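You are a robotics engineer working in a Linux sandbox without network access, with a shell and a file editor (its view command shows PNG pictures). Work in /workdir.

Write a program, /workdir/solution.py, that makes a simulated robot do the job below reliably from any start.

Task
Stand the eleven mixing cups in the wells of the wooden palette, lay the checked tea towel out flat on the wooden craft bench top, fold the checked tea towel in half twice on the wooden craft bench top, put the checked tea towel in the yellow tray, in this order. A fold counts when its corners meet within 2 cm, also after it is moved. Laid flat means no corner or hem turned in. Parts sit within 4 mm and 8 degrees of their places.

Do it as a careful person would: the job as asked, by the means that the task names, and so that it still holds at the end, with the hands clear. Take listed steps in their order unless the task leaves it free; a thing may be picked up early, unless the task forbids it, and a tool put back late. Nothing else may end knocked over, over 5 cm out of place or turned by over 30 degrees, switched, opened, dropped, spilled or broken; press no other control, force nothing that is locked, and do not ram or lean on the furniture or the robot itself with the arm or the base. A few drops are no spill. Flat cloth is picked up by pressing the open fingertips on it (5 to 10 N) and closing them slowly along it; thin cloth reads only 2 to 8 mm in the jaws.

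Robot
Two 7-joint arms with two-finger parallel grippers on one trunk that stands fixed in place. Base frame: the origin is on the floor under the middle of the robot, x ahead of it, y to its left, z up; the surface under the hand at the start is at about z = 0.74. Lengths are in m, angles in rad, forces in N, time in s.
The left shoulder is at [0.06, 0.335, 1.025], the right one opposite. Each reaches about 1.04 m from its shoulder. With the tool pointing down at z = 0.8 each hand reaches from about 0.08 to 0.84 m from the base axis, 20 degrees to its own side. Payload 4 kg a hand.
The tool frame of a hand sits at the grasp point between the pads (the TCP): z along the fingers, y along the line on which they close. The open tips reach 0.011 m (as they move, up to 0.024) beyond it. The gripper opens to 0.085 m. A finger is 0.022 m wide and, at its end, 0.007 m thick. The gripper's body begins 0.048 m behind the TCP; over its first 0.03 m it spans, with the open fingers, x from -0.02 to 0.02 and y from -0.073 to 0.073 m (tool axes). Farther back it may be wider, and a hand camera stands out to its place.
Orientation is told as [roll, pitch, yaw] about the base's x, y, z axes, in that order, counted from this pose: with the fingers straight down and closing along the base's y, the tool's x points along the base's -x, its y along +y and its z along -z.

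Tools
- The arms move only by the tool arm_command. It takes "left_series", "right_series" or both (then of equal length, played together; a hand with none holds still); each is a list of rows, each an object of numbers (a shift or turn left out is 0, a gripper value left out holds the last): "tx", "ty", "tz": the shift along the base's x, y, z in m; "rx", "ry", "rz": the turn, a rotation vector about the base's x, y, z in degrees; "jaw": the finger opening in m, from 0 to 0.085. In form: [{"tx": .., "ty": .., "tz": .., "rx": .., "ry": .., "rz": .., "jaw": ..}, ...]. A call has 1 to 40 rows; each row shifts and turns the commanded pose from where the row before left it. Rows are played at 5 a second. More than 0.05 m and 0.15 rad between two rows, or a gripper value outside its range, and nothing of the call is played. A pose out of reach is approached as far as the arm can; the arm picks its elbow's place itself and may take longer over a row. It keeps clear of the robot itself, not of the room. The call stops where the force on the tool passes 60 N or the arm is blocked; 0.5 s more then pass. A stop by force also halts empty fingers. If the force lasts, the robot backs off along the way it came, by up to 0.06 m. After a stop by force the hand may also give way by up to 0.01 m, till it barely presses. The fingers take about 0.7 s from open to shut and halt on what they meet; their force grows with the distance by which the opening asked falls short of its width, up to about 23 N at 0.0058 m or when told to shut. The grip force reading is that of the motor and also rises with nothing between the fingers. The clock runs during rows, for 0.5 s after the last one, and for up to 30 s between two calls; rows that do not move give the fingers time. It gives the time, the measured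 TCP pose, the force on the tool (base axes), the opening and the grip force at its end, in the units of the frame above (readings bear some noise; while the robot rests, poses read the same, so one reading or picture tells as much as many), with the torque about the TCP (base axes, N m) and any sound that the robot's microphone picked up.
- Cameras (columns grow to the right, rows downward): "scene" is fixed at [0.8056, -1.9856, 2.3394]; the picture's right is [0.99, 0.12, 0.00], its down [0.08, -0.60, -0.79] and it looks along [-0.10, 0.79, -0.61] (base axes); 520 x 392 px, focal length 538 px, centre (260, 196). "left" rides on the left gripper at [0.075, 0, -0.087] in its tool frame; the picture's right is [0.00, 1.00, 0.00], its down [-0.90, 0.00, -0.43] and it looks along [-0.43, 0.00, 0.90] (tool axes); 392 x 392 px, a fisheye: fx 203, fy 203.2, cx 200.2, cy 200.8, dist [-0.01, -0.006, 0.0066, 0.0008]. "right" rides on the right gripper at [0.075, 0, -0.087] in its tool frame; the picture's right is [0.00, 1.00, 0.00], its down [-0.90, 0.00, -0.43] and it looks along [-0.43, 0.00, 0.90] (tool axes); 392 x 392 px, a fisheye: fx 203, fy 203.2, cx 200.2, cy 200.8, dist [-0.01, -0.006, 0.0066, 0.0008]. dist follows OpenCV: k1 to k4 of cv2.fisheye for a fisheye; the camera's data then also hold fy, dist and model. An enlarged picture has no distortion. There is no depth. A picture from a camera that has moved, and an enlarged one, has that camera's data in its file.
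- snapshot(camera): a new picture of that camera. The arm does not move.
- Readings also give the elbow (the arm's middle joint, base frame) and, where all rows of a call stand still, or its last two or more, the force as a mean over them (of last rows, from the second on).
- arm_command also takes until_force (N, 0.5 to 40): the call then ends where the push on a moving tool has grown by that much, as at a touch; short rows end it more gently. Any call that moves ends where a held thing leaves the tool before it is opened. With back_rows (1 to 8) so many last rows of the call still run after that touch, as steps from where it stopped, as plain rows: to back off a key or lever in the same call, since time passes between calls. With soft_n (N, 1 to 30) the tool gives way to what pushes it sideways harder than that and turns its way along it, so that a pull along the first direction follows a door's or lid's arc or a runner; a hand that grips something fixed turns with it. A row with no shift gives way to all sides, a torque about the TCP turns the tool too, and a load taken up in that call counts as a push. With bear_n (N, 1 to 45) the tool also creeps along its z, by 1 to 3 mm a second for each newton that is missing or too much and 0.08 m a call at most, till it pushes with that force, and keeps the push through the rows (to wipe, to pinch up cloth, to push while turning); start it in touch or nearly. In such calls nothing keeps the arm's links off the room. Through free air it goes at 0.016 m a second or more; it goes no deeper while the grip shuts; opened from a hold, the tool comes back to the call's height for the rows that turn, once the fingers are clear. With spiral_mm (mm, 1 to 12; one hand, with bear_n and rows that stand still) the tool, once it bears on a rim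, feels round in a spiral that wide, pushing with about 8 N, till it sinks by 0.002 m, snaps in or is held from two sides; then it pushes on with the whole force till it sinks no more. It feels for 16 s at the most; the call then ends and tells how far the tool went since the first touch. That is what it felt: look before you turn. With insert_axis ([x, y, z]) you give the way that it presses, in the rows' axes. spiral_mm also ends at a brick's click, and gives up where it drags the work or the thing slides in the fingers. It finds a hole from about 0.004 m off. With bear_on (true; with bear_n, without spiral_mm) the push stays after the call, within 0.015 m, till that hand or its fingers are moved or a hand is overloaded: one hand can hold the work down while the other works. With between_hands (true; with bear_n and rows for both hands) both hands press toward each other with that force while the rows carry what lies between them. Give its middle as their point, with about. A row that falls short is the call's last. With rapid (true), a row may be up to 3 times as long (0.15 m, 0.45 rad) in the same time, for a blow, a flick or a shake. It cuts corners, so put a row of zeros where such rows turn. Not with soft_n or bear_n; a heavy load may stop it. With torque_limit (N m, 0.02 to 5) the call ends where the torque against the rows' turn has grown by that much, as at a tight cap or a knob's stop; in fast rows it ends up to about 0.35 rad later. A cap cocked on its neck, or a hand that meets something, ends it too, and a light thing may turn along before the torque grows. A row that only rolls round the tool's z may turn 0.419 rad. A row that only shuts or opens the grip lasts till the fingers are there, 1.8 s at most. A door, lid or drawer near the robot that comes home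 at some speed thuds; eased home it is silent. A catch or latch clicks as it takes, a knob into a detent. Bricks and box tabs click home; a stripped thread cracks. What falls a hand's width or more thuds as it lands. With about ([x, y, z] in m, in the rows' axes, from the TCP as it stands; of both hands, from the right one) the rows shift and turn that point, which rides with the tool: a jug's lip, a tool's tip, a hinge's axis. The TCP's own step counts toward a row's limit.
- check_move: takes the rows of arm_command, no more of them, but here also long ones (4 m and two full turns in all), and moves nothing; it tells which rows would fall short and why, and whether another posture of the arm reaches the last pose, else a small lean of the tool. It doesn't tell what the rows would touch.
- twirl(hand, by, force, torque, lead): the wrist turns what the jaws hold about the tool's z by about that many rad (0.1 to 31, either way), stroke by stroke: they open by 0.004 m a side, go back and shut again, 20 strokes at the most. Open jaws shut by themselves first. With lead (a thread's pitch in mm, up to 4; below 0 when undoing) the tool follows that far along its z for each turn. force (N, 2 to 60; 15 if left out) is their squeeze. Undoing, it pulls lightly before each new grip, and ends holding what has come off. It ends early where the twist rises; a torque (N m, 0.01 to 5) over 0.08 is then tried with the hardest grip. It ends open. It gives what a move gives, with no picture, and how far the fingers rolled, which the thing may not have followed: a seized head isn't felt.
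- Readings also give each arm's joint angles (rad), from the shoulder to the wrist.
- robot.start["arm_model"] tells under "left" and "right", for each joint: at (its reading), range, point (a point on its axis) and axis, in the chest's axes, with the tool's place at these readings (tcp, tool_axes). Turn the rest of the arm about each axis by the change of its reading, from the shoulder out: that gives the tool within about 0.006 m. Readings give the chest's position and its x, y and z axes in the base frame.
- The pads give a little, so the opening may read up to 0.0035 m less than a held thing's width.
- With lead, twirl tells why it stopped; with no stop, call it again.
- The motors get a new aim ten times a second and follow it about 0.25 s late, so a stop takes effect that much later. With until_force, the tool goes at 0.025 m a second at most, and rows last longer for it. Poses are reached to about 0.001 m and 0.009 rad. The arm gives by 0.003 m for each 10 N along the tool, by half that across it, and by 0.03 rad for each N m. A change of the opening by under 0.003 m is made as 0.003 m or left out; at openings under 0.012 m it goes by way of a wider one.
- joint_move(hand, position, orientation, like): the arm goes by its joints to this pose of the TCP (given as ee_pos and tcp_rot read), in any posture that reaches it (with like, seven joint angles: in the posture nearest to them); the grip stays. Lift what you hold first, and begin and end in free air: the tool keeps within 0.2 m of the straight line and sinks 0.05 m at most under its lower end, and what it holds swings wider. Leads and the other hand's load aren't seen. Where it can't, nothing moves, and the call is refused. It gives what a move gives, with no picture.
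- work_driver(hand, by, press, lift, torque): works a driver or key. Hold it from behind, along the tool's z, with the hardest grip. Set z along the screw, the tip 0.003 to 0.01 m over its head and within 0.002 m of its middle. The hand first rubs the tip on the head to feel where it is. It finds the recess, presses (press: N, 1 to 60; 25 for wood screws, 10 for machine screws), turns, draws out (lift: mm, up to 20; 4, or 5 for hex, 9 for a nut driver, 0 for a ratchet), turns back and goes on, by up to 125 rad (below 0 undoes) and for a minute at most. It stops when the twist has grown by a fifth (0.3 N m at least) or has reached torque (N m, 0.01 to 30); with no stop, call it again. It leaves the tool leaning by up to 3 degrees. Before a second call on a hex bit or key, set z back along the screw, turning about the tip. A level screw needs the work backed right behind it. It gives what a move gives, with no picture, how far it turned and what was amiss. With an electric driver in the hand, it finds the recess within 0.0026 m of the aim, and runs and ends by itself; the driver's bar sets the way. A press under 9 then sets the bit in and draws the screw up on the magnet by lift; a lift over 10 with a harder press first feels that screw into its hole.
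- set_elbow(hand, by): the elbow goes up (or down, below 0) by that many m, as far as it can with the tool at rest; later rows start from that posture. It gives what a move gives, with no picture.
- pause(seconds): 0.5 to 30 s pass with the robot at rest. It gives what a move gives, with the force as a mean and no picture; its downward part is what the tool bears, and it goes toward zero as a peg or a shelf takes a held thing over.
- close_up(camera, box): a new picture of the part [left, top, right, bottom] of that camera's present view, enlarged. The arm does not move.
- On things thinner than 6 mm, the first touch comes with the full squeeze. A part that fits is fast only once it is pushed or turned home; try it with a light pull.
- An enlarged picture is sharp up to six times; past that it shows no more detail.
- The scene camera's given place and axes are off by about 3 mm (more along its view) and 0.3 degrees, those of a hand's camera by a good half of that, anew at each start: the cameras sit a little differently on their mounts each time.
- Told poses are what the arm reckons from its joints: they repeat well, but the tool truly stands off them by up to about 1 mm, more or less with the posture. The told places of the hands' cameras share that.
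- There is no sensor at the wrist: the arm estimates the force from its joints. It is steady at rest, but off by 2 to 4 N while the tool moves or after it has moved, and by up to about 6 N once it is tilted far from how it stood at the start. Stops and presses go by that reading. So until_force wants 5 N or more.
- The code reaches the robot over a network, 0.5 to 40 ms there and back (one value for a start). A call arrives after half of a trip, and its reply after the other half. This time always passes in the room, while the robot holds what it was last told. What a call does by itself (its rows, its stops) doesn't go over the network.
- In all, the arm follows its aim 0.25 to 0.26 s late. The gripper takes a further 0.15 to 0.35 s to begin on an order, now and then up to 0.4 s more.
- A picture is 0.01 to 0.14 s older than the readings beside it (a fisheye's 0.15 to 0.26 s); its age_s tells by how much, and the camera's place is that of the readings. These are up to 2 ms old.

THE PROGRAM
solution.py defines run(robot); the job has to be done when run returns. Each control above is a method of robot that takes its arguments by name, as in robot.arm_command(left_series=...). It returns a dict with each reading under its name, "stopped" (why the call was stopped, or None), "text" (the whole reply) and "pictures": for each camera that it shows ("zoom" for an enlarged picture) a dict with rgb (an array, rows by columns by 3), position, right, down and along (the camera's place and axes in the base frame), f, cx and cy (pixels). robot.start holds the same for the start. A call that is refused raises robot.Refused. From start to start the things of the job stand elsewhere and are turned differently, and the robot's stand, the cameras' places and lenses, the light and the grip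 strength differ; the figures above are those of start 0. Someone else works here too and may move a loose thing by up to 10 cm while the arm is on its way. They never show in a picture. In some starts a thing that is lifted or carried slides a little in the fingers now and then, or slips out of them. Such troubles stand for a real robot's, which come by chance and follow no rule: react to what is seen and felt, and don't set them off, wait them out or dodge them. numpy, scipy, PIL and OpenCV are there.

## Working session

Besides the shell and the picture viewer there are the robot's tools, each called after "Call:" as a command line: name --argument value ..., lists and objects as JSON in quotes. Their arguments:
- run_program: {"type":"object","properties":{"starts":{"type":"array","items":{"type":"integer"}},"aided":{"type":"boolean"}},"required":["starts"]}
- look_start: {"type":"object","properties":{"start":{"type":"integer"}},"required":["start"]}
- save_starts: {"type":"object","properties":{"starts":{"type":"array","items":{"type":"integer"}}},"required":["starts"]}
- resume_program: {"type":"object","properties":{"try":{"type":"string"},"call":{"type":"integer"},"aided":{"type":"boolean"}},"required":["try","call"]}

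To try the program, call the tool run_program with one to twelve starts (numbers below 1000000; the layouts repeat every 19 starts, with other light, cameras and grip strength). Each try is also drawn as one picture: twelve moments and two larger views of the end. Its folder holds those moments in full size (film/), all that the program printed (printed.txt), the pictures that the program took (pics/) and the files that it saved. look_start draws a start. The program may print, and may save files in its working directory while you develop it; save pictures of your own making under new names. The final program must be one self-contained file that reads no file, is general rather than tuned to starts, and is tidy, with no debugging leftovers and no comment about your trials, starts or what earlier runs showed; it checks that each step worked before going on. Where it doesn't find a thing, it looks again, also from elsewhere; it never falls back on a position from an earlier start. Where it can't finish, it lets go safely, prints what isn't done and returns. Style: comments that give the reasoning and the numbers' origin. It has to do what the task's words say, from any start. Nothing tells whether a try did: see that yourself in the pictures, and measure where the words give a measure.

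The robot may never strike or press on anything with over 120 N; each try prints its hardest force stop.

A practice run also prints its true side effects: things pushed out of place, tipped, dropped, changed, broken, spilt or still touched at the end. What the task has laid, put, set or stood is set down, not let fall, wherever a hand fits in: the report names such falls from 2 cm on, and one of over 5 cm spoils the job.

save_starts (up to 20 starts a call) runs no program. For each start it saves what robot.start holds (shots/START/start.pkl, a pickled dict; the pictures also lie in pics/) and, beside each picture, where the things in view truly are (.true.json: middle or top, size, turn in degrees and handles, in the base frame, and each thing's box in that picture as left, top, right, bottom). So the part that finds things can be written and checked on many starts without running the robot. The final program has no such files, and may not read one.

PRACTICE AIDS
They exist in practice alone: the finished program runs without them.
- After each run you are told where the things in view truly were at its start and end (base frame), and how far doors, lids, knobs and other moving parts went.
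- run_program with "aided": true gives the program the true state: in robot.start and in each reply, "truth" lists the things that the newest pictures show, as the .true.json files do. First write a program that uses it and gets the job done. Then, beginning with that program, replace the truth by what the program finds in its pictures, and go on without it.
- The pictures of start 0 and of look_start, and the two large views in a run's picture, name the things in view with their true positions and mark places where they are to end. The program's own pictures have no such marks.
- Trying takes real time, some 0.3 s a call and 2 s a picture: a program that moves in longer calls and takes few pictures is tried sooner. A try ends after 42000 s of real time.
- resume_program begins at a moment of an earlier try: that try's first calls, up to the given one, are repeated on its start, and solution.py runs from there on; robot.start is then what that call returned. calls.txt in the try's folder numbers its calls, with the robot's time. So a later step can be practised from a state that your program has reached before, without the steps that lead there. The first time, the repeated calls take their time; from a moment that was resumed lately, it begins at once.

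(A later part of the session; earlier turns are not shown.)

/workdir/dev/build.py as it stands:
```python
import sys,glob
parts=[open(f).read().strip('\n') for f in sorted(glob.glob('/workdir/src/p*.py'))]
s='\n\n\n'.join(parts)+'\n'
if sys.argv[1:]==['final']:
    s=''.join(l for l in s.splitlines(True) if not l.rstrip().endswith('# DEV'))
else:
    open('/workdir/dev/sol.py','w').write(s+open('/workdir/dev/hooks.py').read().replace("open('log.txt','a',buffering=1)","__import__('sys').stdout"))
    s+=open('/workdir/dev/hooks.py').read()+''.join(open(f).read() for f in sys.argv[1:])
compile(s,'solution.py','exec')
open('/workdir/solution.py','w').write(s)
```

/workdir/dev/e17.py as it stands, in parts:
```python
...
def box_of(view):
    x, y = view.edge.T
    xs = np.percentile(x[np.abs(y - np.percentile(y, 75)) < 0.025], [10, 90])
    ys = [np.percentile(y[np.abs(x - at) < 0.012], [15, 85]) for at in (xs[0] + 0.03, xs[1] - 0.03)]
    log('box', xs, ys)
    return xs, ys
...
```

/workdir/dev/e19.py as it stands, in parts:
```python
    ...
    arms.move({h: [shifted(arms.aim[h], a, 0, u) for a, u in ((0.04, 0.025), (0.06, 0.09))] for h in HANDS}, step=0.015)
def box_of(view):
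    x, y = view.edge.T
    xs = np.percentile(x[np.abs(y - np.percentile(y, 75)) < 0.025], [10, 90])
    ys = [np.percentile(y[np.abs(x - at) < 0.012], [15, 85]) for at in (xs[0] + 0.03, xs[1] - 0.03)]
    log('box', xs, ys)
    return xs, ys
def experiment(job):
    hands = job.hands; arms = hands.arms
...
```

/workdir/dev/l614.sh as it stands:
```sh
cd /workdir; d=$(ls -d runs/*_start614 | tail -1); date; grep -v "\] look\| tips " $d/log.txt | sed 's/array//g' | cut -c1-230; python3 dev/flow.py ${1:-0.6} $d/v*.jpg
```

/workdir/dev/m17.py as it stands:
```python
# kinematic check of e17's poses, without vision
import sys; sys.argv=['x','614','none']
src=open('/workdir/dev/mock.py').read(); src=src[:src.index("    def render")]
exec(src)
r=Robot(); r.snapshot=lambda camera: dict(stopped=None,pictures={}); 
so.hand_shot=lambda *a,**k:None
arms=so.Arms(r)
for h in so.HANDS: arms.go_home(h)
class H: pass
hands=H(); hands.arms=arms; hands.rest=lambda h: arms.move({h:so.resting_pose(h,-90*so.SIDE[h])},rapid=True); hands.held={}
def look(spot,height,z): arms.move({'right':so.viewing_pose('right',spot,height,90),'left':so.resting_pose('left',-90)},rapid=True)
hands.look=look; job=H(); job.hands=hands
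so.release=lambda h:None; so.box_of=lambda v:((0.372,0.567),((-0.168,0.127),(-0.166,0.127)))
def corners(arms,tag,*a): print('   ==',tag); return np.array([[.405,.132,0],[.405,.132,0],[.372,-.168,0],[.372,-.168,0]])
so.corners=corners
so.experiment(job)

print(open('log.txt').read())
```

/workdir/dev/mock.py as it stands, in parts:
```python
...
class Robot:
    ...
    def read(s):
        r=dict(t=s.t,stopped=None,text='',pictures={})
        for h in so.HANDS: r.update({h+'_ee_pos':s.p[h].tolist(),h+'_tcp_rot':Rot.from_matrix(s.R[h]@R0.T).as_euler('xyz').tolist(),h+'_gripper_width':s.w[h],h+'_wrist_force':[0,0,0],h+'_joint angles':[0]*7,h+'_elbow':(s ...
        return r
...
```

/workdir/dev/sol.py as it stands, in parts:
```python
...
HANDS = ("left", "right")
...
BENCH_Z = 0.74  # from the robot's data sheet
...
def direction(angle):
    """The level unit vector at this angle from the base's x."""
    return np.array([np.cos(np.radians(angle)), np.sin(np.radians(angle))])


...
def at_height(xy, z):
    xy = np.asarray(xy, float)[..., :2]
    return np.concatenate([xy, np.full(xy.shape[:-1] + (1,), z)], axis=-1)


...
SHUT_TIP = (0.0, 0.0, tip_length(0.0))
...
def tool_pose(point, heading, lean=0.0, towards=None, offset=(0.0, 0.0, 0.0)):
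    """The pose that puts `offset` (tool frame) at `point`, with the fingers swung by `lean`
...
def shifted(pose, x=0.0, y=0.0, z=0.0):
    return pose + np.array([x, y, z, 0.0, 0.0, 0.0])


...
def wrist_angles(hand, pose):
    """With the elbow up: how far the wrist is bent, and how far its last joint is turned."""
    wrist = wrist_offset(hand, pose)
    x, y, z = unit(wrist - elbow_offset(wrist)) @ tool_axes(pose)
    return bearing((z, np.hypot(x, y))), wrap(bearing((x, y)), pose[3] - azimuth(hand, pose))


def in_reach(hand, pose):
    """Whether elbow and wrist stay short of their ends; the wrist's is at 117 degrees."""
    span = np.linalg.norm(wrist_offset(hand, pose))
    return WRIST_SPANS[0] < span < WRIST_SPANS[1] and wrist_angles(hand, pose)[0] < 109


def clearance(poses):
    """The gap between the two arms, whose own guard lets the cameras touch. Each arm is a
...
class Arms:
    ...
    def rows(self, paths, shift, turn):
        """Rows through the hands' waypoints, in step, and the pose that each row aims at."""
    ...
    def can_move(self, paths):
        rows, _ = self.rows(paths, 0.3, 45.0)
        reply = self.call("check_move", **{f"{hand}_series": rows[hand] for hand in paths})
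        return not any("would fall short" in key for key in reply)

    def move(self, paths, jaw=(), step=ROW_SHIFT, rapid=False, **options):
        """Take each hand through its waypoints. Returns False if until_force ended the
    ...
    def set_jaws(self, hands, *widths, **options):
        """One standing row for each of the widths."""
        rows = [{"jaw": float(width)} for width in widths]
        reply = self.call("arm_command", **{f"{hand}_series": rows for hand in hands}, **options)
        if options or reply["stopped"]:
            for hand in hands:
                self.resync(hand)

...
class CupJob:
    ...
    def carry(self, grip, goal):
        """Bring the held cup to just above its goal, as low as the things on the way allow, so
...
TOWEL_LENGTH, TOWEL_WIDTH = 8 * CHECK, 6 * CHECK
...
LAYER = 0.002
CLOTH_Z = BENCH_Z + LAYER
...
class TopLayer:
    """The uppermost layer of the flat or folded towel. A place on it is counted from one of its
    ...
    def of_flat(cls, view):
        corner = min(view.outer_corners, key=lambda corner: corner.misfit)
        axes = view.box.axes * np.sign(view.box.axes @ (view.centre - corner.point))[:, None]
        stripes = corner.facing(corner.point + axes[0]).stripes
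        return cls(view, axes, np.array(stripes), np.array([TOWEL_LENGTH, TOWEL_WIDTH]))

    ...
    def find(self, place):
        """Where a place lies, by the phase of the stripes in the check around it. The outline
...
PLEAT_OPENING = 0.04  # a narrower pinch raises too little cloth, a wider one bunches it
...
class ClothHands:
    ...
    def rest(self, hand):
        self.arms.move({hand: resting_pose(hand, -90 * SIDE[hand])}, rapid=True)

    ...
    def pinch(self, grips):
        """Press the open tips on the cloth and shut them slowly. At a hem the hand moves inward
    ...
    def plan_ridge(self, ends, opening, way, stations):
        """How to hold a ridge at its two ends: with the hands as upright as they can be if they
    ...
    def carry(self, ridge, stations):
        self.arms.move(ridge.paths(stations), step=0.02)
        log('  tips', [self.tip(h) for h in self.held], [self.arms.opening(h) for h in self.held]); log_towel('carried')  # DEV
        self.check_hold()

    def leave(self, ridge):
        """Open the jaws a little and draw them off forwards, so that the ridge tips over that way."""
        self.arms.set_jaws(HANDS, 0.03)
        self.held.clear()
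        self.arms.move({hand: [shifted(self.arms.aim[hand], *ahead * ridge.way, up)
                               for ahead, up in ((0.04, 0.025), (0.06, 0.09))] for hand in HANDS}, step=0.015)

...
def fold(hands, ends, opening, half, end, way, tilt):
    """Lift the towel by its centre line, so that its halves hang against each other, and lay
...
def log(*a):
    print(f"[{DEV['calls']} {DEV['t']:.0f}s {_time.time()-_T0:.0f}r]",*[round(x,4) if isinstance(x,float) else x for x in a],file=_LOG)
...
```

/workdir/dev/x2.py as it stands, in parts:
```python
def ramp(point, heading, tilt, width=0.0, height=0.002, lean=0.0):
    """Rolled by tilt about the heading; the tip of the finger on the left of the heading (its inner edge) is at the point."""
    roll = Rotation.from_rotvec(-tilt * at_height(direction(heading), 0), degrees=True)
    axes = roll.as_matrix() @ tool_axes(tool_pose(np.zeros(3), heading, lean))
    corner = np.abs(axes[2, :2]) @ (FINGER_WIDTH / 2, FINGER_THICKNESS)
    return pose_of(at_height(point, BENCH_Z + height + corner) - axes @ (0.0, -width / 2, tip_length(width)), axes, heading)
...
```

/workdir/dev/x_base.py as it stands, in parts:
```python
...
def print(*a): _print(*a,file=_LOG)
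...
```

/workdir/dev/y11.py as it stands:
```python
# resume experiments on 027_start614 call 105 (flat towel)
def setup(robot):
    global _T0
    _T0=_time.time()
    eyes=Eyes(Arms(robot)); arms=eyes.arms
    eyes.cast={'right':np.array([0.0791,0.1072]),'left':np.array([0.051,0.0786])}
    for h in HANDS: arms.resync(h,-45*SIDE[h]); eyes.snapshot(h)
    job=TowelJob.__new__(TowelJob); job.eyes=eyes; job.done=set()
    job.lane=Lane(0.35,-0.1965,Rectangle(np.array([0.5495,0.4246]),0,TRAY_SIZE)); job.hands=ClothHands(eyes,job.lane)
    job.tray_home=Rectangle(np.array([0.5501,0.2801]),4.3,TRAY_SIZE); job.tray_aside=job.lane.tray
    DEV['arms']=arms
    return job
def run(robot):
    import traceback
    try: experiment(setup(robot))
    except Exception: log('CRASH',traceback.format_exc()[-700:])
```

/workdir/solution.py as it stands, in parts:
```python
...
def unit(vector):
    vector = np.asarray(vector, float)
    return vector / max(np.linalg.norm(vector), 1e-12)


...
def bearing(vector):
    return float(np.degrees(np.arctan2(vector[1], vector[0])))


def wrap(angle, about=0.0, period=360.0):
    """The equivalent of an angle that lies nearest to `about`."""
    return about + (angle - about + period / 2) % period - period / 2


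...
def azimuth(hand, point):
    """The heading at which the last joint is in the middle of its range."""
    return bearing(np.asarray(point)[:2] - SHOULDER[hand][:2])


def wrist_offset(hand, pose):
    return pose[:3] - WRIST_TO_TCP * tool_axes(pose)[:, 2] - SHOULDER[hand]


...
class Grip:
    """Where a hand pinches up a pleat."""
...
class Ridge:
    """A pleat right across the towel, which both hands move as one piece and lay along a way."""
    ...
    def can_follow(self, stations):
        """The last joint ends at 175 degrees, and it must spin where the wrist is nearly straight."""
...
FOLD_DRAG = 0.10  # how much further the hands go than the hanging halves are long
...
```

```bash
cd /workdir && cat > dev/e20.py <<'EOF'
def fold1(hands, sheet):
    lane = hands.lane
    ends = np.array([sheet.find((TOWEL_LENGTH / 2, across)) for across in (0.04, TOWEL_WIDTH - 0.04)])
    end = np.array([max(lane.edge_x + 0.04, 0.38) + 0.012, -0.015])
    fold(hands, ends, PLEAT_OPENING, TOWEL_LENGTH / 2, end, direction(180), 20)
def spun(tip, height, heading, pitch=35):
    return tool_pose(at_height(tip, BENCH_Z + height), heading, pitch, 0, SHUT_TIP)
def experiment(job):
    hands = job.hands; arms = hands.arms
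    if FROM_FLAT:
        fold1(hands, TopLayer.of_flat(hands.look()))
        log('FOLD1 DONE')
    view = hands.look(np.array([0.48, -0.02]), 0.33, CLOTH_Z + LAYER)
    corners(arms, 'look', ())
    (crest_x, hem_x), ((right_near, left_near), (right_far, left_far)) = box_of(view)
    inset, depth, pitch, o = 0.024, 0.028, 35, 0.03
    y = left_near - inset; c = direction(pitch)[0]
    at = lambda d, w, h=0.0005: ramp((crest_x + d - w * c, y), 90, pitch, w, h)
    tilt, w, yaw = 50, 0.06, -15
    watch = ramp((hem_x - 0.04, left_far + 0.11), 0, 50, w, 0.04)
    log('can', arms.can_move({'right': [at(0.012, o, 0.06), at(depth, o)]}))
    arms.move({'left': watch, 'right': at(0.012, o, 0.06)}, jaw={'left': w, 'right': o}, rapid=True)
    arms.move({'right': [at(0.012, o), at(depth, o)]}, step=0.008)
    corners(arms, 'in', ('right',), (110, 150, 290, 330))
    for s in (0.6, 0.2): arms.move({'right': at(depth, (s + 0.08) * o)}, jaw=s * o)
    arms.set_jaws(['right'], 0, 0)
    corners(arms, 'shut', ('right',), (110, 150, 290, 330))
    near = np.array([crest_x + depth, y])
    for k, (dy, h, hd) in enumerate(((-0.004, 0.028, 80), (-0.015, 0.042, 45))):
        arms.move({'right': spun(near + [0, dy], h, hd)}, step=0.01)
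        C = corners(arms, 'lift%d' % k, ('left',), (100, 130, 340, 370))
    corner = C[C[:, 1] > -0.05].mean(0)[:2]
    x = near[0] + 0.036
    entry = [ramp((x + d, left_near + v), yaw, tilt, w, h) for d, v, h in ((0.015, 0.02, 0.035), (0.012, 0.005, 0.001), (0, -0.042, 0.001))]
    log('entry', arms.can_move({'left': entry}), clearance({'left': entry[-1], 'right': arms.aim['right']}))
    arms.move({'left': entry[:2]}, step=0.02); corners(arms, 'half', ('left',), (90, 130, 330, 370))
    arms.move({'left': entry[2:]}, step=0.008); corners(arms, 'in', HANDS, (90, 130, 330, 370))
    w = 0.03
    far = corner + [-0.018, -0.03]
    a = np.array([x + 0.012, left_near - 0.04])
    arms.move({'left': [ramp(a, yaw, tilt, w), ramp(far, 0, tilt, w)], 'right': [spun(near + [0, -0.008], 0.025, 45)] * 2}, jaw={'left': np.linspace(0.06, w, 4)[1:]}, step=0.007)
    corners(arms, 'run', ('left',), (90, 130, 330, 370))
    widths = np.linspace(w, 0, 5)
    arms.move({'left': [ramp(far, 0, tilt, v) for v in widths]}, jaw=widths[1:]); arms.set_jaws(['left'], 0)
    C = corners(arms, 'shut', ('left',), (90, 130, 330, 370)); log('far', far, corner)
    right = C[C[:, 1] < -0.05].mean(0)[:2]
    goals = dict(left=right + [-0.028, 0.03], right=np.array([near[0], right_near + inset]))
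    found = []
    for tl, ll, hd in sorted(itertools.product((-20, -10, 0), (0, 10, 20), (-90, -70, -50)), key=lambda c: c[0] + c[1] + c[2]):
        S = ((0.12, 0.045, 40, 0.3, 35), (0.5, 0.12, 15, 1, 0), (0.85, 0.06, tl, 1, 0.7 * hd), (1.0, 0.008, tl, 1, hd))
        paths = dict(left=[ramp(far + s * (goals['left'] - far), 0, t, 0, h, ln * ll) for s, h, t, ln, _ in S],
                     right=[spun(near + s * (goals['right'] - near), h + 0.01, k) for s, h, t, ln, k in S])
        _, aims = arms.rows(paths, 0.02, 5)
        cl = min(clearance(dict(left=l, right=r)) for l, r in list(zip(aims['left'], aims['right']))[3:])
        if cl > 0.005 and all(in_reach(h, p) and abs(wrist_angles(h, p)[1]) < 160 for h in HANDS for p in paths[h]) and arms.can_move(paths): found.append((tl, ll, hd, round(cl, 3), paths))
        if len(found) > 1: break
    log('can', [f[:4] for f in found], goals); paths = found[0][4]
    arms.move({h: p[:2] for h, p in paths.items()}, step=0.02); corners(arms, 'top', HANDS, (60, 80, 340, 360))
    arms.move({h: p[2:] for h, p in paths.items()}, step=0.015); corners(arms, 'over', HANDS, (60, 80, 340, 360))
    arms.set_jaws(HANDS, 0.016); hands.held.clear()
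    arms.move({'left': [shifted(arms.aim['left'], 0, -a, u) for a, u in ((0.03, 0.02), (0.03, 0.1))],
               'right': [shifted(arms.aim['right'], -a, 0, u) for a, u in ((0.035, 0.012), (0.04, 0.1))]}, step=0.012)
    arms.move({'left': shifted(arms.aim['left'], 0, 0.15, 0.1)})
    hands.rest('left')
    view = hands.look(np.array([0.48, -0.09]), 0.3, CLOTH_Z + 3 * LAYER)
    corners(arms, 'END', ('right',), (60, 40, 340, 320))
FROM_FLAT = True
EOF
python3 - <<'EOF'
s=open('/workdir/dev/m17.py').read()
s=s.replace("((0.372,0.567),((-0.168,0.127),(-0.166,0.127)))","((0.39,0.585),((-0.162,0.132),(-0.162,0.132)))").replace("[[.405,.132,0],[.405,.132,0],[.372,-.168,0],[.372,-.168,0]]","[[.56,.135,0],[.56,.135,0],[.585,-.162,0],[.585,-.162,0]]").replace("so.experiment(job)","so.FROM_FLAT=False; so.experiment(job)")
open('/workdir/dev/m20.py','w').write(s)
EOF
python3 dev/build.py dev/y11.py dev/x2.py dev/e20.py && KIN=1 python3 dev/m20.py 2>&1 | tail -30; cat dev/e17.py | grep -n "def experiment" -A8 | head -20; grep -n "def experiment" -A8 dev/e16.py | head
```

```text
3 clear 0.254 | l [0.42  0.34  1.006] span,q5,q6,q6,q7,ely [0.51 0.02 1.24 1.39 1.58 0.34] | r [ 0.48  -0.095  0.959] span,q5,q6,q6,q7,ely [ 0.55  0.18  1.23  1.38  0.91 -0.28]
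   == look
5 clear 0.157 | l [0.545 0.219 0.805] span,q5,q6,q6,q7,ely [0.5  0.88 1.02 1.21 1.53 0.45] | r [0.39  0.108 0.812] span,q5,q6,q6,q7,ely [ 0.54  0.96  0.64  1.16  0.86 -0.06]
6 clear 0.151 | r [0.406 0.108 0.753] span,q5,q6,q6,q7,ely [ 0.47  1.05  0.52  0.63  0.64 -0.02]
   == in
7 clear 0.148 | r [0.41  0.108 0.75 ] span,q5,q6,q6,q7,ely [ 0.47  1.06  0.52  0.52  0.61 -0.02]
8 clear 0.143 | r [0.415 0.108 0.747] span,q5,q6,q6,q7,ely [ 0.47  1.06  0.51  0.51  0.61 -0.02]
9 clear 0.143 | r [0.415 0.108 0.747] span,q5,q6,q6,q7,ely [ 0.47  1.06  0.51  0.51  0.61 -0.02]
   == shut
10 clear 0.138 | r [0.418 0.104 0.768] span,q5,q6,q6,q7,ely [ 0.47  1.04  0.51  0.52  0.7  -0.02]
   == lift0
11 clear 0.136 | r [0.418 0.093 0.782] span,q5,q6,q6,q7,ely [ 0.47  0.98  0.44  0.5   1.18 -0.03]
   == lift1
13 clear 0.038 | l [0.46  0.115 0.766] span,q5,q6,q6,q7,ely [0.5  0.87 0.96 1.08 1.04 0.44]
   == half
14 clear 0.006 | l [0.448 0.068 0.766] span,q5,q6,q6,q7,ely [0.47 0.94 0.87 0.95 1.04 0.39]
   == in
15 clear 0.009 | l [0.542 0.095 0.758] span,q5,q6,q6,q7,ely [0.49 1.06 0.83 0.91 1.03 0.4 ] | r [0.418 0.1   0.765] span,q5,q6,q6,q7,ely [ 0.47  0.86  0.43  0.44  1.21 -0.02]
   == run
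16 clear 0.085 | l [0.542 0.105 0.747] span,q5,q6,q6,q7,ely [0.49 1.06 0.83 0.84 0.98 0.4 ]
17 clear 0.090 | l [0.542 0.105 0.747] span,q5,q6,q6,q7,ely [0.49 1.06 0.84 0.84 0.98 0.4 ]
   == shut
Traceback (most recent call last):
  File "/workdir/dev/m20.py", line 16, in <module>
    so.FROM_FLAT=False; so.experiment(job)
                        ~~~~~~~~~~~~~^^^^^
  File "/workdir/solution.py", line 2349, in experiment
    log('can', [f[:4] for f in found], goals); paths = found[0][4]
                                                       ~~~~~^^^
IndexError: list index out of range
12:def experiment(job):
13-    hands = job.hands; arms = hands.arms
14-    release(hands)
15-    view = hands.look(np.array([0.47, -0.02]), 0.33, CLOTH_Z + LAYER)
16-    corners(arms, 'look', ())
17-    (hem_x, crest_x), ((right_near, left_near), (right_far, left_far)) = box_of(view)
18-    far = np.array([crest_x - 0.025, left_far - 0.034])
19-    tilt, w = 50, 0.036
20-    arms.move({'left': ramp((far[0] - 0.05, left_far + 0.07), 0, tilt, w, 0.12, 0), 'right': ramp(far + [0, 0.05], 0, 0, 0.05, 0.1)}, jaw={'left': w, 'right': 0.05}, rapid=True)
65:def experiment(job):
66-    hands = job.hands; arms = hands.arms; inset = 0.034
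67-    ridge, end = fold1(hands, TopLayer.of_flat(hands.look()), inset)
68-    near = trace(hands, ridge, inset)
69-    arms.set_jaws(['right'], 0.03); del hands.held['right']
70-    arms.move({'right': [shifted(arms.aim['right'], a, 0, u) for a, u in ((0.035, 0.025), (0.04, 0.09))]}, step=0.015)
71-    view = hands.look(end - [0.07, 0], 0.33, CLOTH_Z + LAYER)
72-    C = corners(arms, 'look', ())
73-    x, y = view.edge.T
```

```bash
cd /workdir && cat > /tmp/a.py <<'EOF'
import sys; sys.path.insert(0,'/workdir')
import numpy as np, importlib
import solution as so
from solution import *
for x in (0.42,0.38):
  for y in (0.1,-0.02,-0.138):
    for pitch in (35,20,10,0):
        print(x,y,pitch,[(hd,)+tuple(np.round(wrist_angles('right',tool_pose((x,y,0.76),hd,pitch,0,SHUT_TIP))).astype(int).tolist()) for hd in (0,-50,-90)])
for tl in (-20,-10,0):
  for ll in (0,10,20):
    p=ramp((0.557,-0.132),0,tl,0,0.008,ll); print(tl,ll,round(np.linalg.norm(wrist_offset('left',p)),3),np.round(wrist_angles('left',p)),[round(clearance(dict(left=p,right=tool_pose((0.418,-0.138,0.758),-90,pt,0,SHUT_TIP))),3) for pt in (35,20,10)])
EOF
python3 /tmp/a.py
```

```text
0.42 0.1 35 [(0, 35, -128), (-50, 35, -178), (-90, 35, -218)]
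0.42 0.1 20 [(0, 33, -87), (-50, 33, -137), (-90, 33, -177)]
0.42 0.1 10 [(0, 40, -65), (-50, 40, -115), (-90, 40, -155)]
0.42 0.1 0 [(0, 50, -50), (-50, 50, -100), (-90, 50, -140)]
0.42 -0.02 35 [(0, 31, -155), (-50, 31, -205), (-90, 31, -245)]
0.42 -0.02 20 [(0, 21, -98), (-50, 21, -148), (-90, 21, -188)]
0.42 -0.02 10 [(0, 27, -60), (-50, 27, -110), (-90, 27, -150)]
0.42 -0.02 0 [(0, 39, -41), (-50, 39, -91), (-90, 39, -131)]
0.42 -0.138 35 [(0, 36, -183), (-50, 36, -233), (-90, 36, -273)]
0.42 -0.138 20 [(0, 12, -129), (-50, 12, -179), (-90, 12, -219)]
0.42 -0.138 10 [(0, 16, -52), (-50, 16, -102), (-90, 16, -142)]
0.42 -0.138 0 [(0, 31, -29), (-50, 31, -79), (-90, 31, -119)]
0.38 0.1 35 [(0, 37, -132), (-50, 37, -182), (-90, 37, -222)]
0.38 0.1 20 [(0, 33, -94), (-50, 33, -144), (-90, 33, -184)]
0.38 0.1 10 [(0, 38, -70), (-50, 38, -120), (-90, 38, -160)]
0.38 0.1 0 [(0, 47, -54), (-50, 47, -104), (-90, 47, -144)]
0.38 -0.02 35 [(0, 32, -160), (-50, 32, -210), (-90, 32, -250)]
0.38 -0.02 20 [(0, 20, -109), (-50, 20, -159), (-90, 20, -199)]
0.38 -0.02 10 [(0, 25, -67), (-50, 25, -117), (-90, 25, -157)]
0.38 -0.02 0 [(0, 35, -45), (-50, 35, -95), (-90, 35, -135)]
0.38 -0.138 35 [(0, 39, -189), (-50, 39, -239), (-90, 39, -279)]
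0.38 -0.138 20 [(0, 14, -147), (-50, 14, -197), (-90, 14, -237)]
0.38 -0.138 10 [(0, 13, -63), (-50, 13, -113), (-90, 13, -153)]
0.38 -0.138 0 [(0, 27, -32), (-50, 27, -82), (-90, 27, -122)]
-20 0 0.766 [108.  47.] [0.079, 0.023, -0.014]
-20 10 0.728 [93. 52.] [0.06, 0.001, -0.043]
-20 20 0.691 [76. 62.] [0.029, -0.022, -0.071]
-10 0 0.725 [90. 47.] [0.091, 0.062, 0.018]
-10 10 0.685 [71. 54.] [0.077, 0.039, -0.008]
-10 20 0.648 [59. 65.] [0.049, 0.005, -0.046]
0 0 0.684 [70. 43.] [0.091, 0.074, 0.056]
0 10 0.643 [54. 52.] [0.077, 0.059, 0.022]
0 20 0.605 [42. 66.] [0.058, 0.031, -0.021]
```

```bash
cd /workdir && python3 - <<'EOF'
s=open('dev/e20.py').read()
a=s.index("    for tl, ll, hd in sorted"); b=s.index("        _, aims = arms.rows")
s=s[:a]+'''    for tl, pt, hd in sorted(itertools.product((-10, -5, 0), (10, 5, 0), (-90, -70)), key=lambda c: c[0] - c[1] + c[2]):
        S = ((0.12, 0.045, 42, 35, 25), (0.5, 0.12, 20, 0, pt), (0.85, 0.06, 3, 0.7 * hd, pt), (1.0, 0.008, tl, hd, pt))
        paths = dict(left=[ramp(far + s * (goals['left'] - far), 0, t, 0, h) for s, h, t, _, _ in S],
                     right=[spun(near + s * (goals['right'] - near), h + 0.008, k, p) for s, h, t, k, p in S])
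'''+s[b:]
s=s.replace("if cl > 0.005 and all(in_reach(h, p) and abs(wrist_angles(h, p)[1]) < 160 for h in HANDS for p in paths[h]) and arms.can_move(paths): found.append((tl, ll, hd,","if cl > 0.005 and all(in_reach(h, p) and abs(wrist_angles(h, p)[1]) < 150 and wrist_angles(h, p)[0] > 15 for h in HANDS for p in paths[h]) and arms.can_move(paths): found.append((tl, pt, hd,")
s=s.replace("right + [-0.028, 0.03]","right + [-0.028, 0.026]").replace("near[0], right_near + inset","near[0] - 0.004, right_near + inset")
s=s.replace("((0.03, 0.02), (0.03, 0.1))","((0.03, 0.012), (0.035, 0.1))")
open('dev/e20.py','w').write(s)
EOF
python3 dev/build.py dev/y11.py dev/x2.py dev/e20.py && KIN=1 python3 dev/m20.py 2>&1 | tail -22 | cut -c1-260
```

```text
   == in
15 clear 0.009 | l [0.542 0.095 0.758] span,q5,q6,q6,q7,ely [0.49 1.06 0.83 0.91 1.03 0.4 ] | r [0.418 0.1   0.765] span,q5,q6,q6,q7,ely [ 0.47  0.86  0.43  0.44  1.21 -0.02]
   == run
16 clear 0.085 | l [0.542 0.105 0.747] span,q5,q6,q6,q7,ely [0.49 1.06 0.83 0.84 0.98 0.4 ]
17 clear 0.090 | l [0.542 0.105 0.747] span,q5,q6,q6,q7,ely [0.49 1.06 0.84 0.84 0.98 0.4 ]
   == shut
20 clear 0.026 | l [ 0.55  -0.016  0.862] span,q5,q6,q6,q7,ely [0.56 1.04 0.78 0.95 0.91 0.38] | r [ 0.416 -0.015  0.868] span,q5,q6,q6,q7,ely [ 0.47  0.8   0.45  0.76  1.15 -0.04]
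   == top
21 clear 0.020 | l [ 0.557 -0.136  0.748] span,q5,q6,q6,q7,ely [0.71 0.55 0.96 1.39 0.66 0.17] | r [ 0.414 -0.138  0.756] span,q5,q6,q6,q7,ely [ 0.46  0.24  0.25  0.72  1.9  -0.17]
   == over
22 clear 0.020 | l [ 0.557 -0.136  0.748] span,q5,q6,q6,q7,ely [0.71 0.34 1.39 1.39 0.66 0.02] | r [ 0.414 -0.138  0.756] span,q5,q6,q6,q7,ely [ 0.36  0.24  0.25  0.25  1.9  -0.17]
23 clear 0.022 | l [ 0.541 -0.153  0.843] span,q5,q6,q6,q7,ely [0.72 0.35 1.42 1.61 0.72 0.03] | r [ 0.374 -0.138  0.856] span,q5,q6,q6,q7,ely [ 0.36  0.24  0.23  0.54  2.06 -0.17]
24 clear 0.041 | l [ 0.541 -0.003  0.943] span,q5,q6,q6,q7,ely [0.71 0.32 1.47 1.54 0.65 0.11]
25 clear 0.152 | l [0.42  0.34  1.006] span,q5,q6,q6,q7,ely [0.63 0.22 1.22 1.41 1.66 0.32]
26 clear 0.327 | l [0.42  0.34  1.006] span,q5,q6,q6,q7,ely [0.48 0.05 1.24 1.24 1.66 0.32] | r [ 0.48  -0.165  0.929] span,q5,q6,q6,q7,ely [ 0.51  0.13  0.57  1.1   1.93 -0.23]
   == END
[4 17s 0r] can True
[5 21s 0r]   ELBOW y 0.4272
[12 28s 0r] entry True 0.0061
[17 38s 0r] far [0.542 0.105] [0.56  0.135]
[19 38s 0r] can [(-5, 10, -90, 0.026), (-5, 5, -90, 0.015)] {'left': array([ 0.557, -0.136]), 'right': array([ 0.414, -0.138])}
```

```bash
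cd /workdir && sed -i 's/itertools.product((-10, -5, 0), (10, 5, 0), (-90, -70))/itertools.product((-5, 0), (5, 0), (-90, -70))/' dev/e20.py && python3 dev/build.py dev/y11.py dev/x2.py dev/e20.py
```

```text
(no output)
```

Call:
resume_program --try "064_start614" --call 105 --aided true

```text
start 614: the program ran to its end; ended at 151 s after 9 calls; force stops 0; side effects: towel tray was pushed out of place; picture: runs/069_start614/film.png
truly, at the start (base frame, m): mixing cup middle [0.37, -0.241, 0.758], turned -164.0 degrees; mixing cup middle [0.418, -0.297, 0.764], turned -90.0 degrees; mixing cup middle [0.429, -0.344, 0.764], turned -93.0 degrees; mixing cup middle [0.418, -0.429, 0.764], turned -90.0 degrees; mixing cup middle [0.476, -0.244, 0.764], turned -93.0 degrees; mixing cup middle [0.474, -0.33, 0.764], turned -90.0 degrees; mixing cup middle [0.474, -0.396, 0.764], turned -90.0 degrees; mixing cup middle [0.459, -0.493, 0.756], turned 177.0 degrees; mixing cup middle [0.53, -0.297, 0.764], turned -90.0 degrees; mixing cup middle [0.53, -0.363, 0.764], turned -90.0 degrees; mixing cup middle [0.53, -0.429, 0.764], turned -90.0 degrees; checked tea towel middle [0.577, -0.058, 0.756], its own corners [[0.531, -0.104, 0.741], [0.517, 0.024, 0.741], [0.614, 0.053, 0.741], [0.62, -0.137, 0.741]], 29% lying open; towel tray top [0.552, 0.28, 0.744], turned -86.0 degrees; cup board middle [0.56, -0.33, 0.748], turned -90.0 degrees; wooden palette middle [0.65, -0.33, 0.758], turned -90.0 degrees; yellow tray middle [0.552, 0.28, 0.752], turned -86.0 degrees
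truly, at the end (base frame, m): mixing cup middle [0.418, -0.297, 0.764], turned -90.0 degrees; mixing cup middle [0.429, -0.344, 0.764], turned -93.0 degrees; mixing cup middle [0.418, -0.429, 0.764], turned -90.0 degrees; mixing cup middle [0.476, -0.244, 0.764], turned -93.0 degrees; mixing cup middle [0.474, -0.33, 0.764], turned -90.0 degrees; mixing cup middle [0.474, -0.396, 0.764], turned -90.0 degrees; mixing cup middle [0.459, -0.493, 0.756], turned 177.0 degrees; mixing cup middle [0.53, -0.297, 0.764], turned -90.0 degrees; mixing cup middle [0.53, -0.363, 0.764], turned -90.0 degrees; mixing cup middle [0.53, -0.429, 0.764], turned -90.0 degrees; checked tea towel middle [0.544, 0.032, 0.742], its own corners [[0.689, 0.232, 0.741], [0.691, -0.159, 0.741], [0.406, -0.172, 0.741], [0.395, 0.218, 0.741]], 98% lying open; wooden craft bench top top [0.745, -0.005, 0.74], turned -90.0 degrees; towel tray top [0.553, 0.424, 0.744], turned -90.0 degrees; yellow tray middle [0.553, 0.424, 0.752], turned -90.0 degrees
```

```bash
cd /workdir && sh dev/l614.sh 0.9
```

```text
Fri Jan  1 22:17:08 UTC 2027
[9 150s 6r]   TRUE  [[0.689, 0.232, 0.741], [0.691, -0.159, 0.741], [0.406, -0.172, 0.741], [0.395, 0.218, 0.741]] 0.98 0.75
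[9 150s 7r] CRASH , in run
    try: experiment(setup(robot))
         ~~~~~~~~~~^^^^^^^^^^^^^^
  File "solution.py", line 2303, in experiment
    fold1(hands, TopLayer.of_flat(hands.look()))
    ~~~~~^^^^^^^^^^^^^^^^^^^^^^^^^^^^^^^^^^^^^^^
  File "solution.py", line 2297, in fold1
    fold(hands, ends, PLEAT_OPENING, TOWEL_LENGTH / 2, end, direction(180), 20)
    ~~~~^^^^^^^^^^^^^^^^^^^^^^^^^^^^^^^^^^^^^^^^^^^^^^^^^^^^^^^^^^^^^^^^^^^^^^^
  File "solution.py", line 1980, in fold
    ridge = hands.plan_ridge(ends, opening, way, lifting + laying)
  File "solution.py", line 1642, in plan_ridge
    raise Trouble("the two hands find no room on the towel")
<run_path>.Trouble: the two hands find no room on the towel

(315, 412, 3)
```

View /workdir/view/m.jpg

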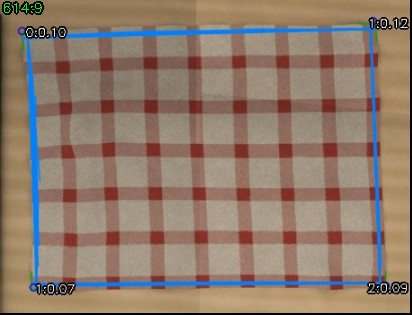

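```bash
cd /workdir && cat > /tmp/a.py <<'EOF'
import sys; sys.path.insert(0,'/workdir')
import numpy as np, itertools
import solution as so
from solution import *
def plan(ends, end, way, tilts):
    line, hanging = np.mean(ends, axis=0), 0.195 - 0.016
    start = end - (hanging + FOLD_DRAG) * way
    lifting = [(line + (0.15 + 0.85 * share) * (start - line), hanging + 0.035, share * tilts[0], share) for share in np.linspace(0, 1, 5)]
    laying = [(point, height, t) for (point, height),t in zip(((start + 0.02 * way, hanging + 0.006), (start + 0.08 * way, hanging - 0.025),
        (end - 0.05 * way, 0.03), (end - 0.03 * way, 0.018), (end, 0.018)),(tilts[0],tilts[0],tilts[1],tilts[1],tilts[1]))]
    stations=lifting+laying+[(end+0.06*way,0.1,tilts[1])]
    for leans in sorted(itertools.product(range(0, 40, 10), repeat=2), key=np.linalg.norm):
        for order, flips in itertools.product((1, -1), itertools.product((1, -1), repeat=2)):
            grips = []
            for hand, point, lean, flip in zip(HANDS, ends[::order], leans, flips):
                along = flip * unit(np.mean(ends, axis=0) - point)
                heading = wrap(bearing(along), azimuth(hand, point))
                grips.append(Grip(hand, point, along, np.zeros(2), 0.04, heading=heading, lean=flip * lean))
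            ridge = Ridge(grips, way)
            if ridge.can_follow([(ridge.middle, 0, 0, 0), *stations]): return leans,order,flips,round(ridge.turn)
for name,ends in (('alongx',np.array([[.44,.03],[.653,.036]])),('alongx2',np.array([[.42,-.11],[.633,-.115]])),('alongy',np.array([[.56,.13],[.555,-.083]]))):
  for tilts in ((20,20),(20,0),(10,0),(0,0),(20,-10)):
    print(name,tilts,[plan(ends,np.array([x,-0.015]),direction(180),tilts) for x in (0.392,0.40)])
EOF
python3 /tmp/a.py
```

```text
alongx (20, 20) [None, None]
alongx (20, 0) [None, None]
alongx (10, 0) [None, None]
alongx (0, 0) [None, None]
alongx (20, -10) [None, None]
alongx2 (20, 20) [None, None]
alongx2 (20, 0) [((10, 0), 1, (1, -1), -89), ((10, 0), 1, (1, -1), -89)]
alongx2 (10, 0) [((10, 0), 1, (1, -1), -89), ((10, 0), 1, (1, -1), -89)]
alongx2 (0, 0) [((10, 0), 1, (1, -1), -89), ((10, 0), 1, (1, -1), -89)]
alongx2 (20, -10) [((10, 0), 1, (1, -1), -89), ((10, 0), 1, (1, -1), -89)]
alongy (20, 20) [((0, 0), 1, (1, 1), 1), ((0, 0), 1, (1, 1), 1)]
alongy (20, 0) [((0, 0), 1, (1, 1), 1), ((0, 0), 1, (1, 1), 1)]
alongy (10, 0) [((0, 0), 1, (1, 1), 1), ((0, 0), 1, (1, 1), 1)]
alongy (0, 0) [((0, 0), 1, (1, 1), 1), ((0, 0), 1, (1, 1), 1)]
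alongy (20, -10) [((0, 0), 1, (1, 1), 1), ((0, 0), 1, (1, 1), 1)]
```

```bash
cd /workdir && python3 - <<'EOF'
s=open('/tmp/a.py').read()
s=s.replace("lifting = [(line + (0.15 + 0.85 * share) * (start - line), hanging + 0.035, share * tilts[0], share) for share in np.linspace(0, 1, 5)]",
 "mid=np.array([0.52,end[1]]); lifting = [(line + (0.15+0.85*share) * (mid - line), hanging + 0.035, 0, share) for share in np.linspace(0, 1, 5)]+[(start,hanging+0.035,tilts[0],1)]")
open('/tmp/a.py','w').write(s)
EOF
python3 /tmp/a.py
```

```text
alongx (20, 20) [None, None]
alongx (20, 0) [((0, 10), -1, (1, 1), 88), ((0, 10), -1, (1, 1), 88)]
alongx (10, 0) [((0, 10), -1, (1, 1), 88), ((0, 10), -1, (1, 1), 88)]
alongx (0, 0) [((0, 10), -1, (1, 1), 88), ((0, 10), -1, (1, 1), 88)]
alongx (20, -10) [((0, 10), -1, (1, 1), 88), ((0, 10), -1, (1, 1), 88)]
alongx2 (20, 20) [None, None]
alongx2 (20, 0) [((10, 0), 1, (1, -1), -89), ((10, 0), 1, (1, -1), -89)]
alongx2 (10, 0) [((10, 0), 1, (1, -1), -89), ((10, 0), 1, (1, -1), -89)]
alongx2 (0, 0) [((10, 0), 1, (1, -1), -89), ((10, 0), 1, (1, -1), -89)]
alongx2 (20, -10) [((10, 0), 1, (1, -1), -89), ((10, 0), 1, (1, -1), -89)]
alongy (20, 20) [((0, 0), 1, (1, 1), 1), ((0, 0), 1, (1, 1), 1)]
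alongy (20, 0) [((0, 0), 1, (1, 1), 1), ((0, 0), 1, (1, 1), 1)]
alongy (10, 0) [((0, 0), 1, (1, 1), 1), ((0, 0), 1, (1, 1), 1)]
alongy (0, 0) [((0, 0), 1, (1, 1), 1), ((0, 0), 1, (1, 1), 1)]
alongy (20, -10) [((0, 0), 1, (1, 1), 1), ((0, 0), 1, (1, 1), 1)]
```

```bash
cd /workdir && python3 - <<'EOF'
s=open('dev/e20.py').read()
s=s.replace("    fold(hands, ends, PLEAT_OPENING, TOWEL_LENGTH / 2, end, direction(180), 20)\n",'''    way = direction(180); line, hanging = np.mean(ends, axis=0), TOWEL_LENGTH / 2 - 0.016
    start = end - (hanging + FOLD_DRAG) * way; mid = np.array([0.52, end[1]])
    lifting = [(line + (0.15 + 0.85 * share) * (mid - line), hanging + 0.035, 0, share) for share in np.linspace(0, 1, 5)] + [(start, hanging + 0.035, 10)]
    laying = [(start + 0.02 * way, hanging + 0.006, 10), (start + 0.08 * way, hanging - 0.025, 10), (end - 0.05 * way, 0.03, 0), (end - 0.03 * way, 0.018, 0), (end, 0.018, 0)]
    ridge = hands.plan_ridge(ends, 0.04, way, lifting + laying)
    hands.pinch(ridge.grips); hands.carry(ridge, lifting); hands.carry(ridge, laying); hands.leave(ridge)
''')
open('dev/e20.py','w').write(s)
EOF
python3 dev/build.py dev/y11.py dev/x2.py dev/e20.py
```

```text
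(no output)
```

Call:
resume_program --try "064_start614" --call 105 --aided true

```text
start 614: the program ran to its end; ended at 181 s after 26 calls; force stops 0; side effects: towel tray was pushed out of place; picture: runs/070_start614/film.png
truly, at the start (base frame, m): mixing cup middle [0.37, -0.241, 0.758], turned -164.0 degrees; mixing cup middle [0.418, -0.297, 0.764], turned -90.0 degrees; mixing cup middle [0.429, -0.344, 0.764], turned -93.0 degrees; mixing cup middle [0.418, -0.429, 0.764], turned -90.0 degrees; mixing cup middle [0.476, -0.244, 0.764], turned -93.0 degrees; mixing cup middle [0.474, -0.33, 0.764], turned -90.0 degrees; mixing cup middle [0.474, -0.396, 0.764], turned -90.0 degrees; mixing cup middle [0.459, -0.493, 0.756], turned 177.0 degrees; mixing cup middle [0.53, -0.297, 0.764], turned -90.0 degrees; mixing cup middle [0.53, -0.363, 0.764], turned -90.0 degrees; mixing cup middle [0.53, -0.429, 0.764], turned -90.0 degrees; checked tea towel middle [0.577, -0.058, 0.756], its own corners [[0.531, -0.104, 0.741], [0.517, 0.024, 0.741], [0.614, 0.053, 0.741], [0.62, -0.137, 0.741]], 29% lying open; towel tray top [0.552, 0.28, 0.744], turned -86.0 degrees; cup board middle [0.56, -0.33, 0.748], turned -90.0 degrees; wooden palette middle [0.65, -0.33, 0.758], turned -90.0 degrees; yellow tray middle [0.552, 0.28, 0.752], turned -86.0 degrees
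truly, at the end (base frame, m): mixing cup middle [0.37, -0.241, 0.758], turned -164.0 degrees; mixing cup middle [0.418, -0.297, 0.764], turned -90.0 degrees; mixing cup middle [0.429, -0.344, 0.764], turned -93.0 degrees; mixing cup middle [0.418, -0.429, 0.764], turned -90.0 degrees; mixing cup middle [0.476, -0.244, 0.764], turned -93.0 degrees; mixing cup middle [0.474, -0.33, 0.764], turned -90.0 degrees; mixing cup middle [0.474, -0.396, 0.764], turned -90.0 degrees; mixing cup middle [0.459, -0.493, 0.756], turned 177.0 degrees; mixing cup middle [0.53, -0.297, 0.764], turned -90.0 degrees; mixing cup middle [0.53, -0.363, 0.764], turned -90.0 degrees; mixing cup middle [0.53, -0.429, 0.764], turned -90.0 degrees; checked tea towel middle [0.484, -0.016, 0.743], its own corners [[0.569, 0.139, 0.741], [0.579, 0.13, 0.741], [0.582, -0.163, 0.748], [0.574, -0.157, 0.744]], 51% lying open; wooden craft bench top top [0.745, -0.005, 0.74], turned -90.0 degrees; towel tray top [0.553, 0.424, 0.744], turned -90.0 degrees; yellow tray middle [0.553, 0.424, 0.752], turned -90.0 degrees; cup board middle [0.56, -0.33, 0.748], turned -90.0 degrees
```

```bash
cd /workdir && sh dev/l614.sh 0.9
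```

```text
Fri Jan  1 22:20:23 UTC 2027
[9 150s 7r]   TRUE  [[0.689, 0.232, 0.741], [0.691, -0.159, 0.741], [0.406, -0.172, 0.741], [0.395, 0.218, 0.741]] 0.98 0.75
[10 150s 8r]   ridge [('left', ([0.6513, 0.035 ]), -178, 0), ('right', ([0.44  , 0.0271]), 2, 0)]
[13 162s 39r] pinched [('left', ([0.6513, 0.035 ]), 0.002, ([-0.2,  0.9,  9.5]), 0.765), ('right', ([0.44  , 0.0271]), 0.002, ([-1. ,  1.5,  8.8]), 0.7649)]
[14 162s 44r]   lifted [0.002, 0.002]
[15 169s 83r]   TRUE carried [[0.692, 0.132, 0.774], [0.705, 0.122, 0.775], [0.689, -0.162, 0.775], [0.689, -0.154, 0.776]] 0.09 0.97
[16 174s 105r]   TRUE carried [[0.569, 0.139, 0.741], [0.579, 0.13, 0.741], [0.582, -0.163, 0.748], [0.574, -0.157, 0.744]] 0.48 0.774
[18 177s 110r] FOLD1 DONE
[25 181s 115r]   TRUE  [[0.569, 0.139, 0.741], [0.579, 0.13, 0.741], [0.582, -0.163, 0.748], [0.574, -0.157, 0.744]] 0.51 0.758
[26 181s 116r] CRASH Traceback (most recent call last):
  File "solution.py", line 2266, in run
    try: experiment(setup(robot))
         ~~~~~~~~~~^^^^^^^^^^^^^^
  File "solution.py", line 2312, in experiment
    (crest_x, hem_x), ((right_near, left_near), (right_far, left_far)) = box_of(view)
                                                                         ^^^^^^
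NameError: name 'box_of' is not defined

(315, 736, 3)
```

View /workdir/view/m.jpg

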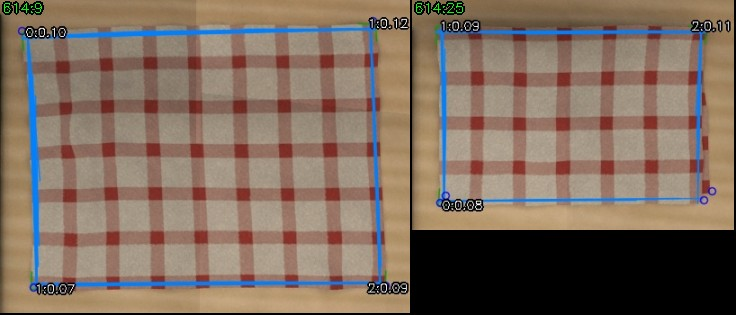

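```bash
cd /workdir && sed -n 16,20p runs/070_start614/calls.txt; python3 - <<'EOF'
s=open('dev/e20.py').read()
if 'def box_of' not in s:
    s='''def box_of(view):
    x, y = view.edge.T
    xs = np.percentile(x[np.abs(y - np.percentile(y, 75)) < 0.025], [10, 90])
    ys = [np.percentile(y[np.abs(x - at) < 0.012], [15, 85]) for at in (xs[0] + 0.03, xs[1] - 0.03)]
    log('box', xs, ys)
    return xs, ys
'''+s
s=s.replace("FROM_FLAT = True","FROM_FLAT = False")
open('dev/e20.py','w').write(s)
EOF
python3 dev/build.py dev/y11.py dev/x2.py dev/e20.py; wc -l runs/070_start614/calls.txt; tail -14 runs/070_start614/calls.txt
```

```text
16 27.9 s pause
17 27.9 s snapshot
18 28.7 s arm_command
19 29.9 s pause
20 29.9 s snapshot
131 runs/070_start614/calls.txt
118 161.6 s arm_command
119 162.5 s arm_command
120 169.0 s arm_command
121 173.8 s arm_command
122 175.1 s arm_command
123 177.4 s arm_command
124 179.4 s arm_command
125 180.6 s pause
126 180.7 s snapshot
127 180.8 s close_up
128 180.8 s close_up
129 180.9 s close_up
130 180.9 s close_up
131 181.2 s snapshot
```

Call:
resume_program --try "070_start614" --call 123 --aided true

```text
start 614: the program ran to its end; ended at 241 s after 63 calls; force stops 0; side effects: towel tray was pushed out of place; picture: runs/071_start614/film.png
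truly, at the start (base frame, m): mixing cup middle [0.37, -0.241, 0.758], turned -164.0 degrees; mixing cup middle [0.418, -0.297, 0.764], turned -90.0 degrees; mixing cup middle [0.429, -0.344, 0.764], turned -93.0 degrees; mixing cup middle [0.418, -0.429, 0.764], turned -90.0 degrees; mixing cup middle [0.476, -0.244, 0.764], turned -93.0 degrees; mixing cup middle [0.474, -0.33, 0.764], turned -90.0 degrees; mixing cup middle [0.474, -0.396, 0.764], turned -90.0 degrees; mixing cup middle [0.459, -0.493, 0.756], turned 177.0 degrees; mixing cup middle [0.53, -0.297, 0.764], turned -90.0 degrees; mixing cup middle [0.53, -0.363, 0.764], turned -90.0 degrees; mixing cup middle [0.53, -0.429, 0.764], turned -90.0 degrees; checked tea towel middle [0.577, -0.058, 0.756], its own corners [[0.531, -0.104, 0.741], [0.517, 0.024, 0.741], [0.614, 0.053, 0.741], [0.62, -0.137, 0.741]], 29% lying open; towel tray top [0.552, 0.28, 0.744], turned -86.0 degrees; cup board middle [0.56, -0.33, 0.748], turned -90.0 degrees; wooden palette middle [0.65, -0.33, 0.758], turned -90.0 degrees; yellow tray middle [0.552, 0.28, 0.752], turned -86.0 degrees
truly, at the end (base frame, m): mixing cup middle [0.37, -0.241, 0.758], turned -164.0 degrees; mixing cup middle [0.418, -0.297, 0.764], turned -90.0 degrees; mixing cup middle [0.429, -0.344, 0.764], turned -93.0 degrees; mixing cup middle [0.418, -0.429, 0.764], turned -90.0 degrees; mixing cup middle [0.476, -0.244, 0.764], turned -93.0 degrees; mixing cup middle [0.474, -0.33, 0.764], turned -90.0 degrees; mixing cup middle [0.474, -0.396, 0.764], turned -90.0 degrees; mixing cup middle [0.459, -0.493, 0.756], turned 177.0 degrees; mixing cup middle [0.53, -0.297, 0.764], turned -90.0 degrees; mixing cup middle [0.53, -0.363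, 0.764], turned -90.0 degrees; mixing cup middle [0.53, -0.429, 0.764], turned -90.0 degrees; checked tea towel middle [0.464, -0.083, 0.746], its own corners [[0.561, -0.07, 0.743], [0.548, -0.047, 0.747], [0.585, -0.138, 0.748], [0.575, -0.135, 0.744]], 29% lying open; wooden craft bench top top [0.745, -0.005, 0.74], turned -90.0 degrees; towel tray top [0.553, 0.424, 0.744], turned -90.0 degrees; cup board middle [0.56, -0.33, 0.748], turned -90.0 degrees; wooden palette middle [0.65, -0.33, 0.758], turned -90.0 degrees
```

```bash
cd /workdir && sh dev/l614.sh 0.9
```

```text
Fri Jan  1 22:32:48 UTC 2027
[9 181s 7r]   TRUE  [[0.569, 0.139, 0.741], [0.579, 0.13, 0.741], [0.582, -0.163, 0.748], [0.574, -0.157, 0.744]] 0.51 0.758
[10 181s 8r] box [0.385 0.584] [([-0.166,  0.13 ]), ([-0.164,  0.135])]
[11 181s 8r] can True
[12 186s 12r]   ELBOW y 0.4819
[15 190s 16r] in GAP 302 [[569, 139, 741], [579, 130, 741], [582, -163, 748], [574, -157, 744]] [0.0605, 0.0299] [ 0.1 -2.8  0.9]
[20 195s 39r] shut GAP 298 [[574, 135, 741], [584, 126, 741], [582, -163, 747], [574, -157, 744]] [0.0605, 0.0024] [ 0.4 -2.7  1.2]
[23 198s 51r] lift0 GAP 298 [[575, 135, 741], [584, 126, 741], [582, -163, 747], [574, -157, 744]] [0.0605, 0.002] [ 0.4 -2.8  1.1]
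[26 200s 65r] lift1 GAP 299 [[572, 136, 741], [576, 129, 742], [582, -163, 748], [574, -157, 744]] [0.0605, 0.002] [ 0.4 -2.8  1.2]
[27 200s 65r] entry True 0.0061
[30 204s 83r] half GAP 299 [[572, 136, 741], [576, 129, 742], [582, -163, 748], [574, -157, 744]] [0.0605, 0.002] [ 1.1 -1.2  1.9]
[34 207s 100r] in GAP 298 [[545, 133, 741], [554, 127, 742], [582, -163, 748], [574, -157, 744]] [0.0605, 0.002] [ 0.  -1.2  1.4]
[37 212s 129r] run GAP 262 [[585, 99, 741], [583, 98, 743], [582, -163, 748], [574, -157, 744]] [0.0299, 0.002] [ 0.3 -1.1  0.8]
[41 216s 152r] shut GAP 263 [[584, 100, 741], [583, 98, 743], [582, -163, 748], [574, -157, 744]] [0.0, 0.002] [-0.5 -1.1  1.7]
[41 216s 152r] far [0.556  0.1025] [0.574  0.1325]
[43 216s 153r] can [(-5, 5, -90, 0.021), (0, 5, -90, 0.023)] {'left': ([ 0.55 , -0.134]), 'right': ([ 0.409, -0.142])}
[47 221s 180r] top GAP 292 [[434, 112, 743], [443, 103, 744], [585, -138, 748], [575, -135, 744]] [0.0, 0.002] [ 0.  -1.8  1.8]
[51 226s 215r] over GAP 99 [[560, -69, 744], [547, -47, 747], [585, -138, 748], [575, -135, 744]] [0.0, 0.002] [ 0.3 -0.9  1.5]
[62 241s 242r]   TRUE  [[0.561, -0.07, 0.743], [0.548, -0.047, 0.747], [0.585, -0.138, 0.748], [0.575, -0.135, 0.744]] 0.29 0.764
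[63 241s 242r] END GAP 98 [[561, -70, 743], [548, -47, 747], [585, -138, 748], [575, -135, 744]] [0.0851, 0.0851] [ 0.8 -2.4  2. ]
(1420, 1775, 3)
```

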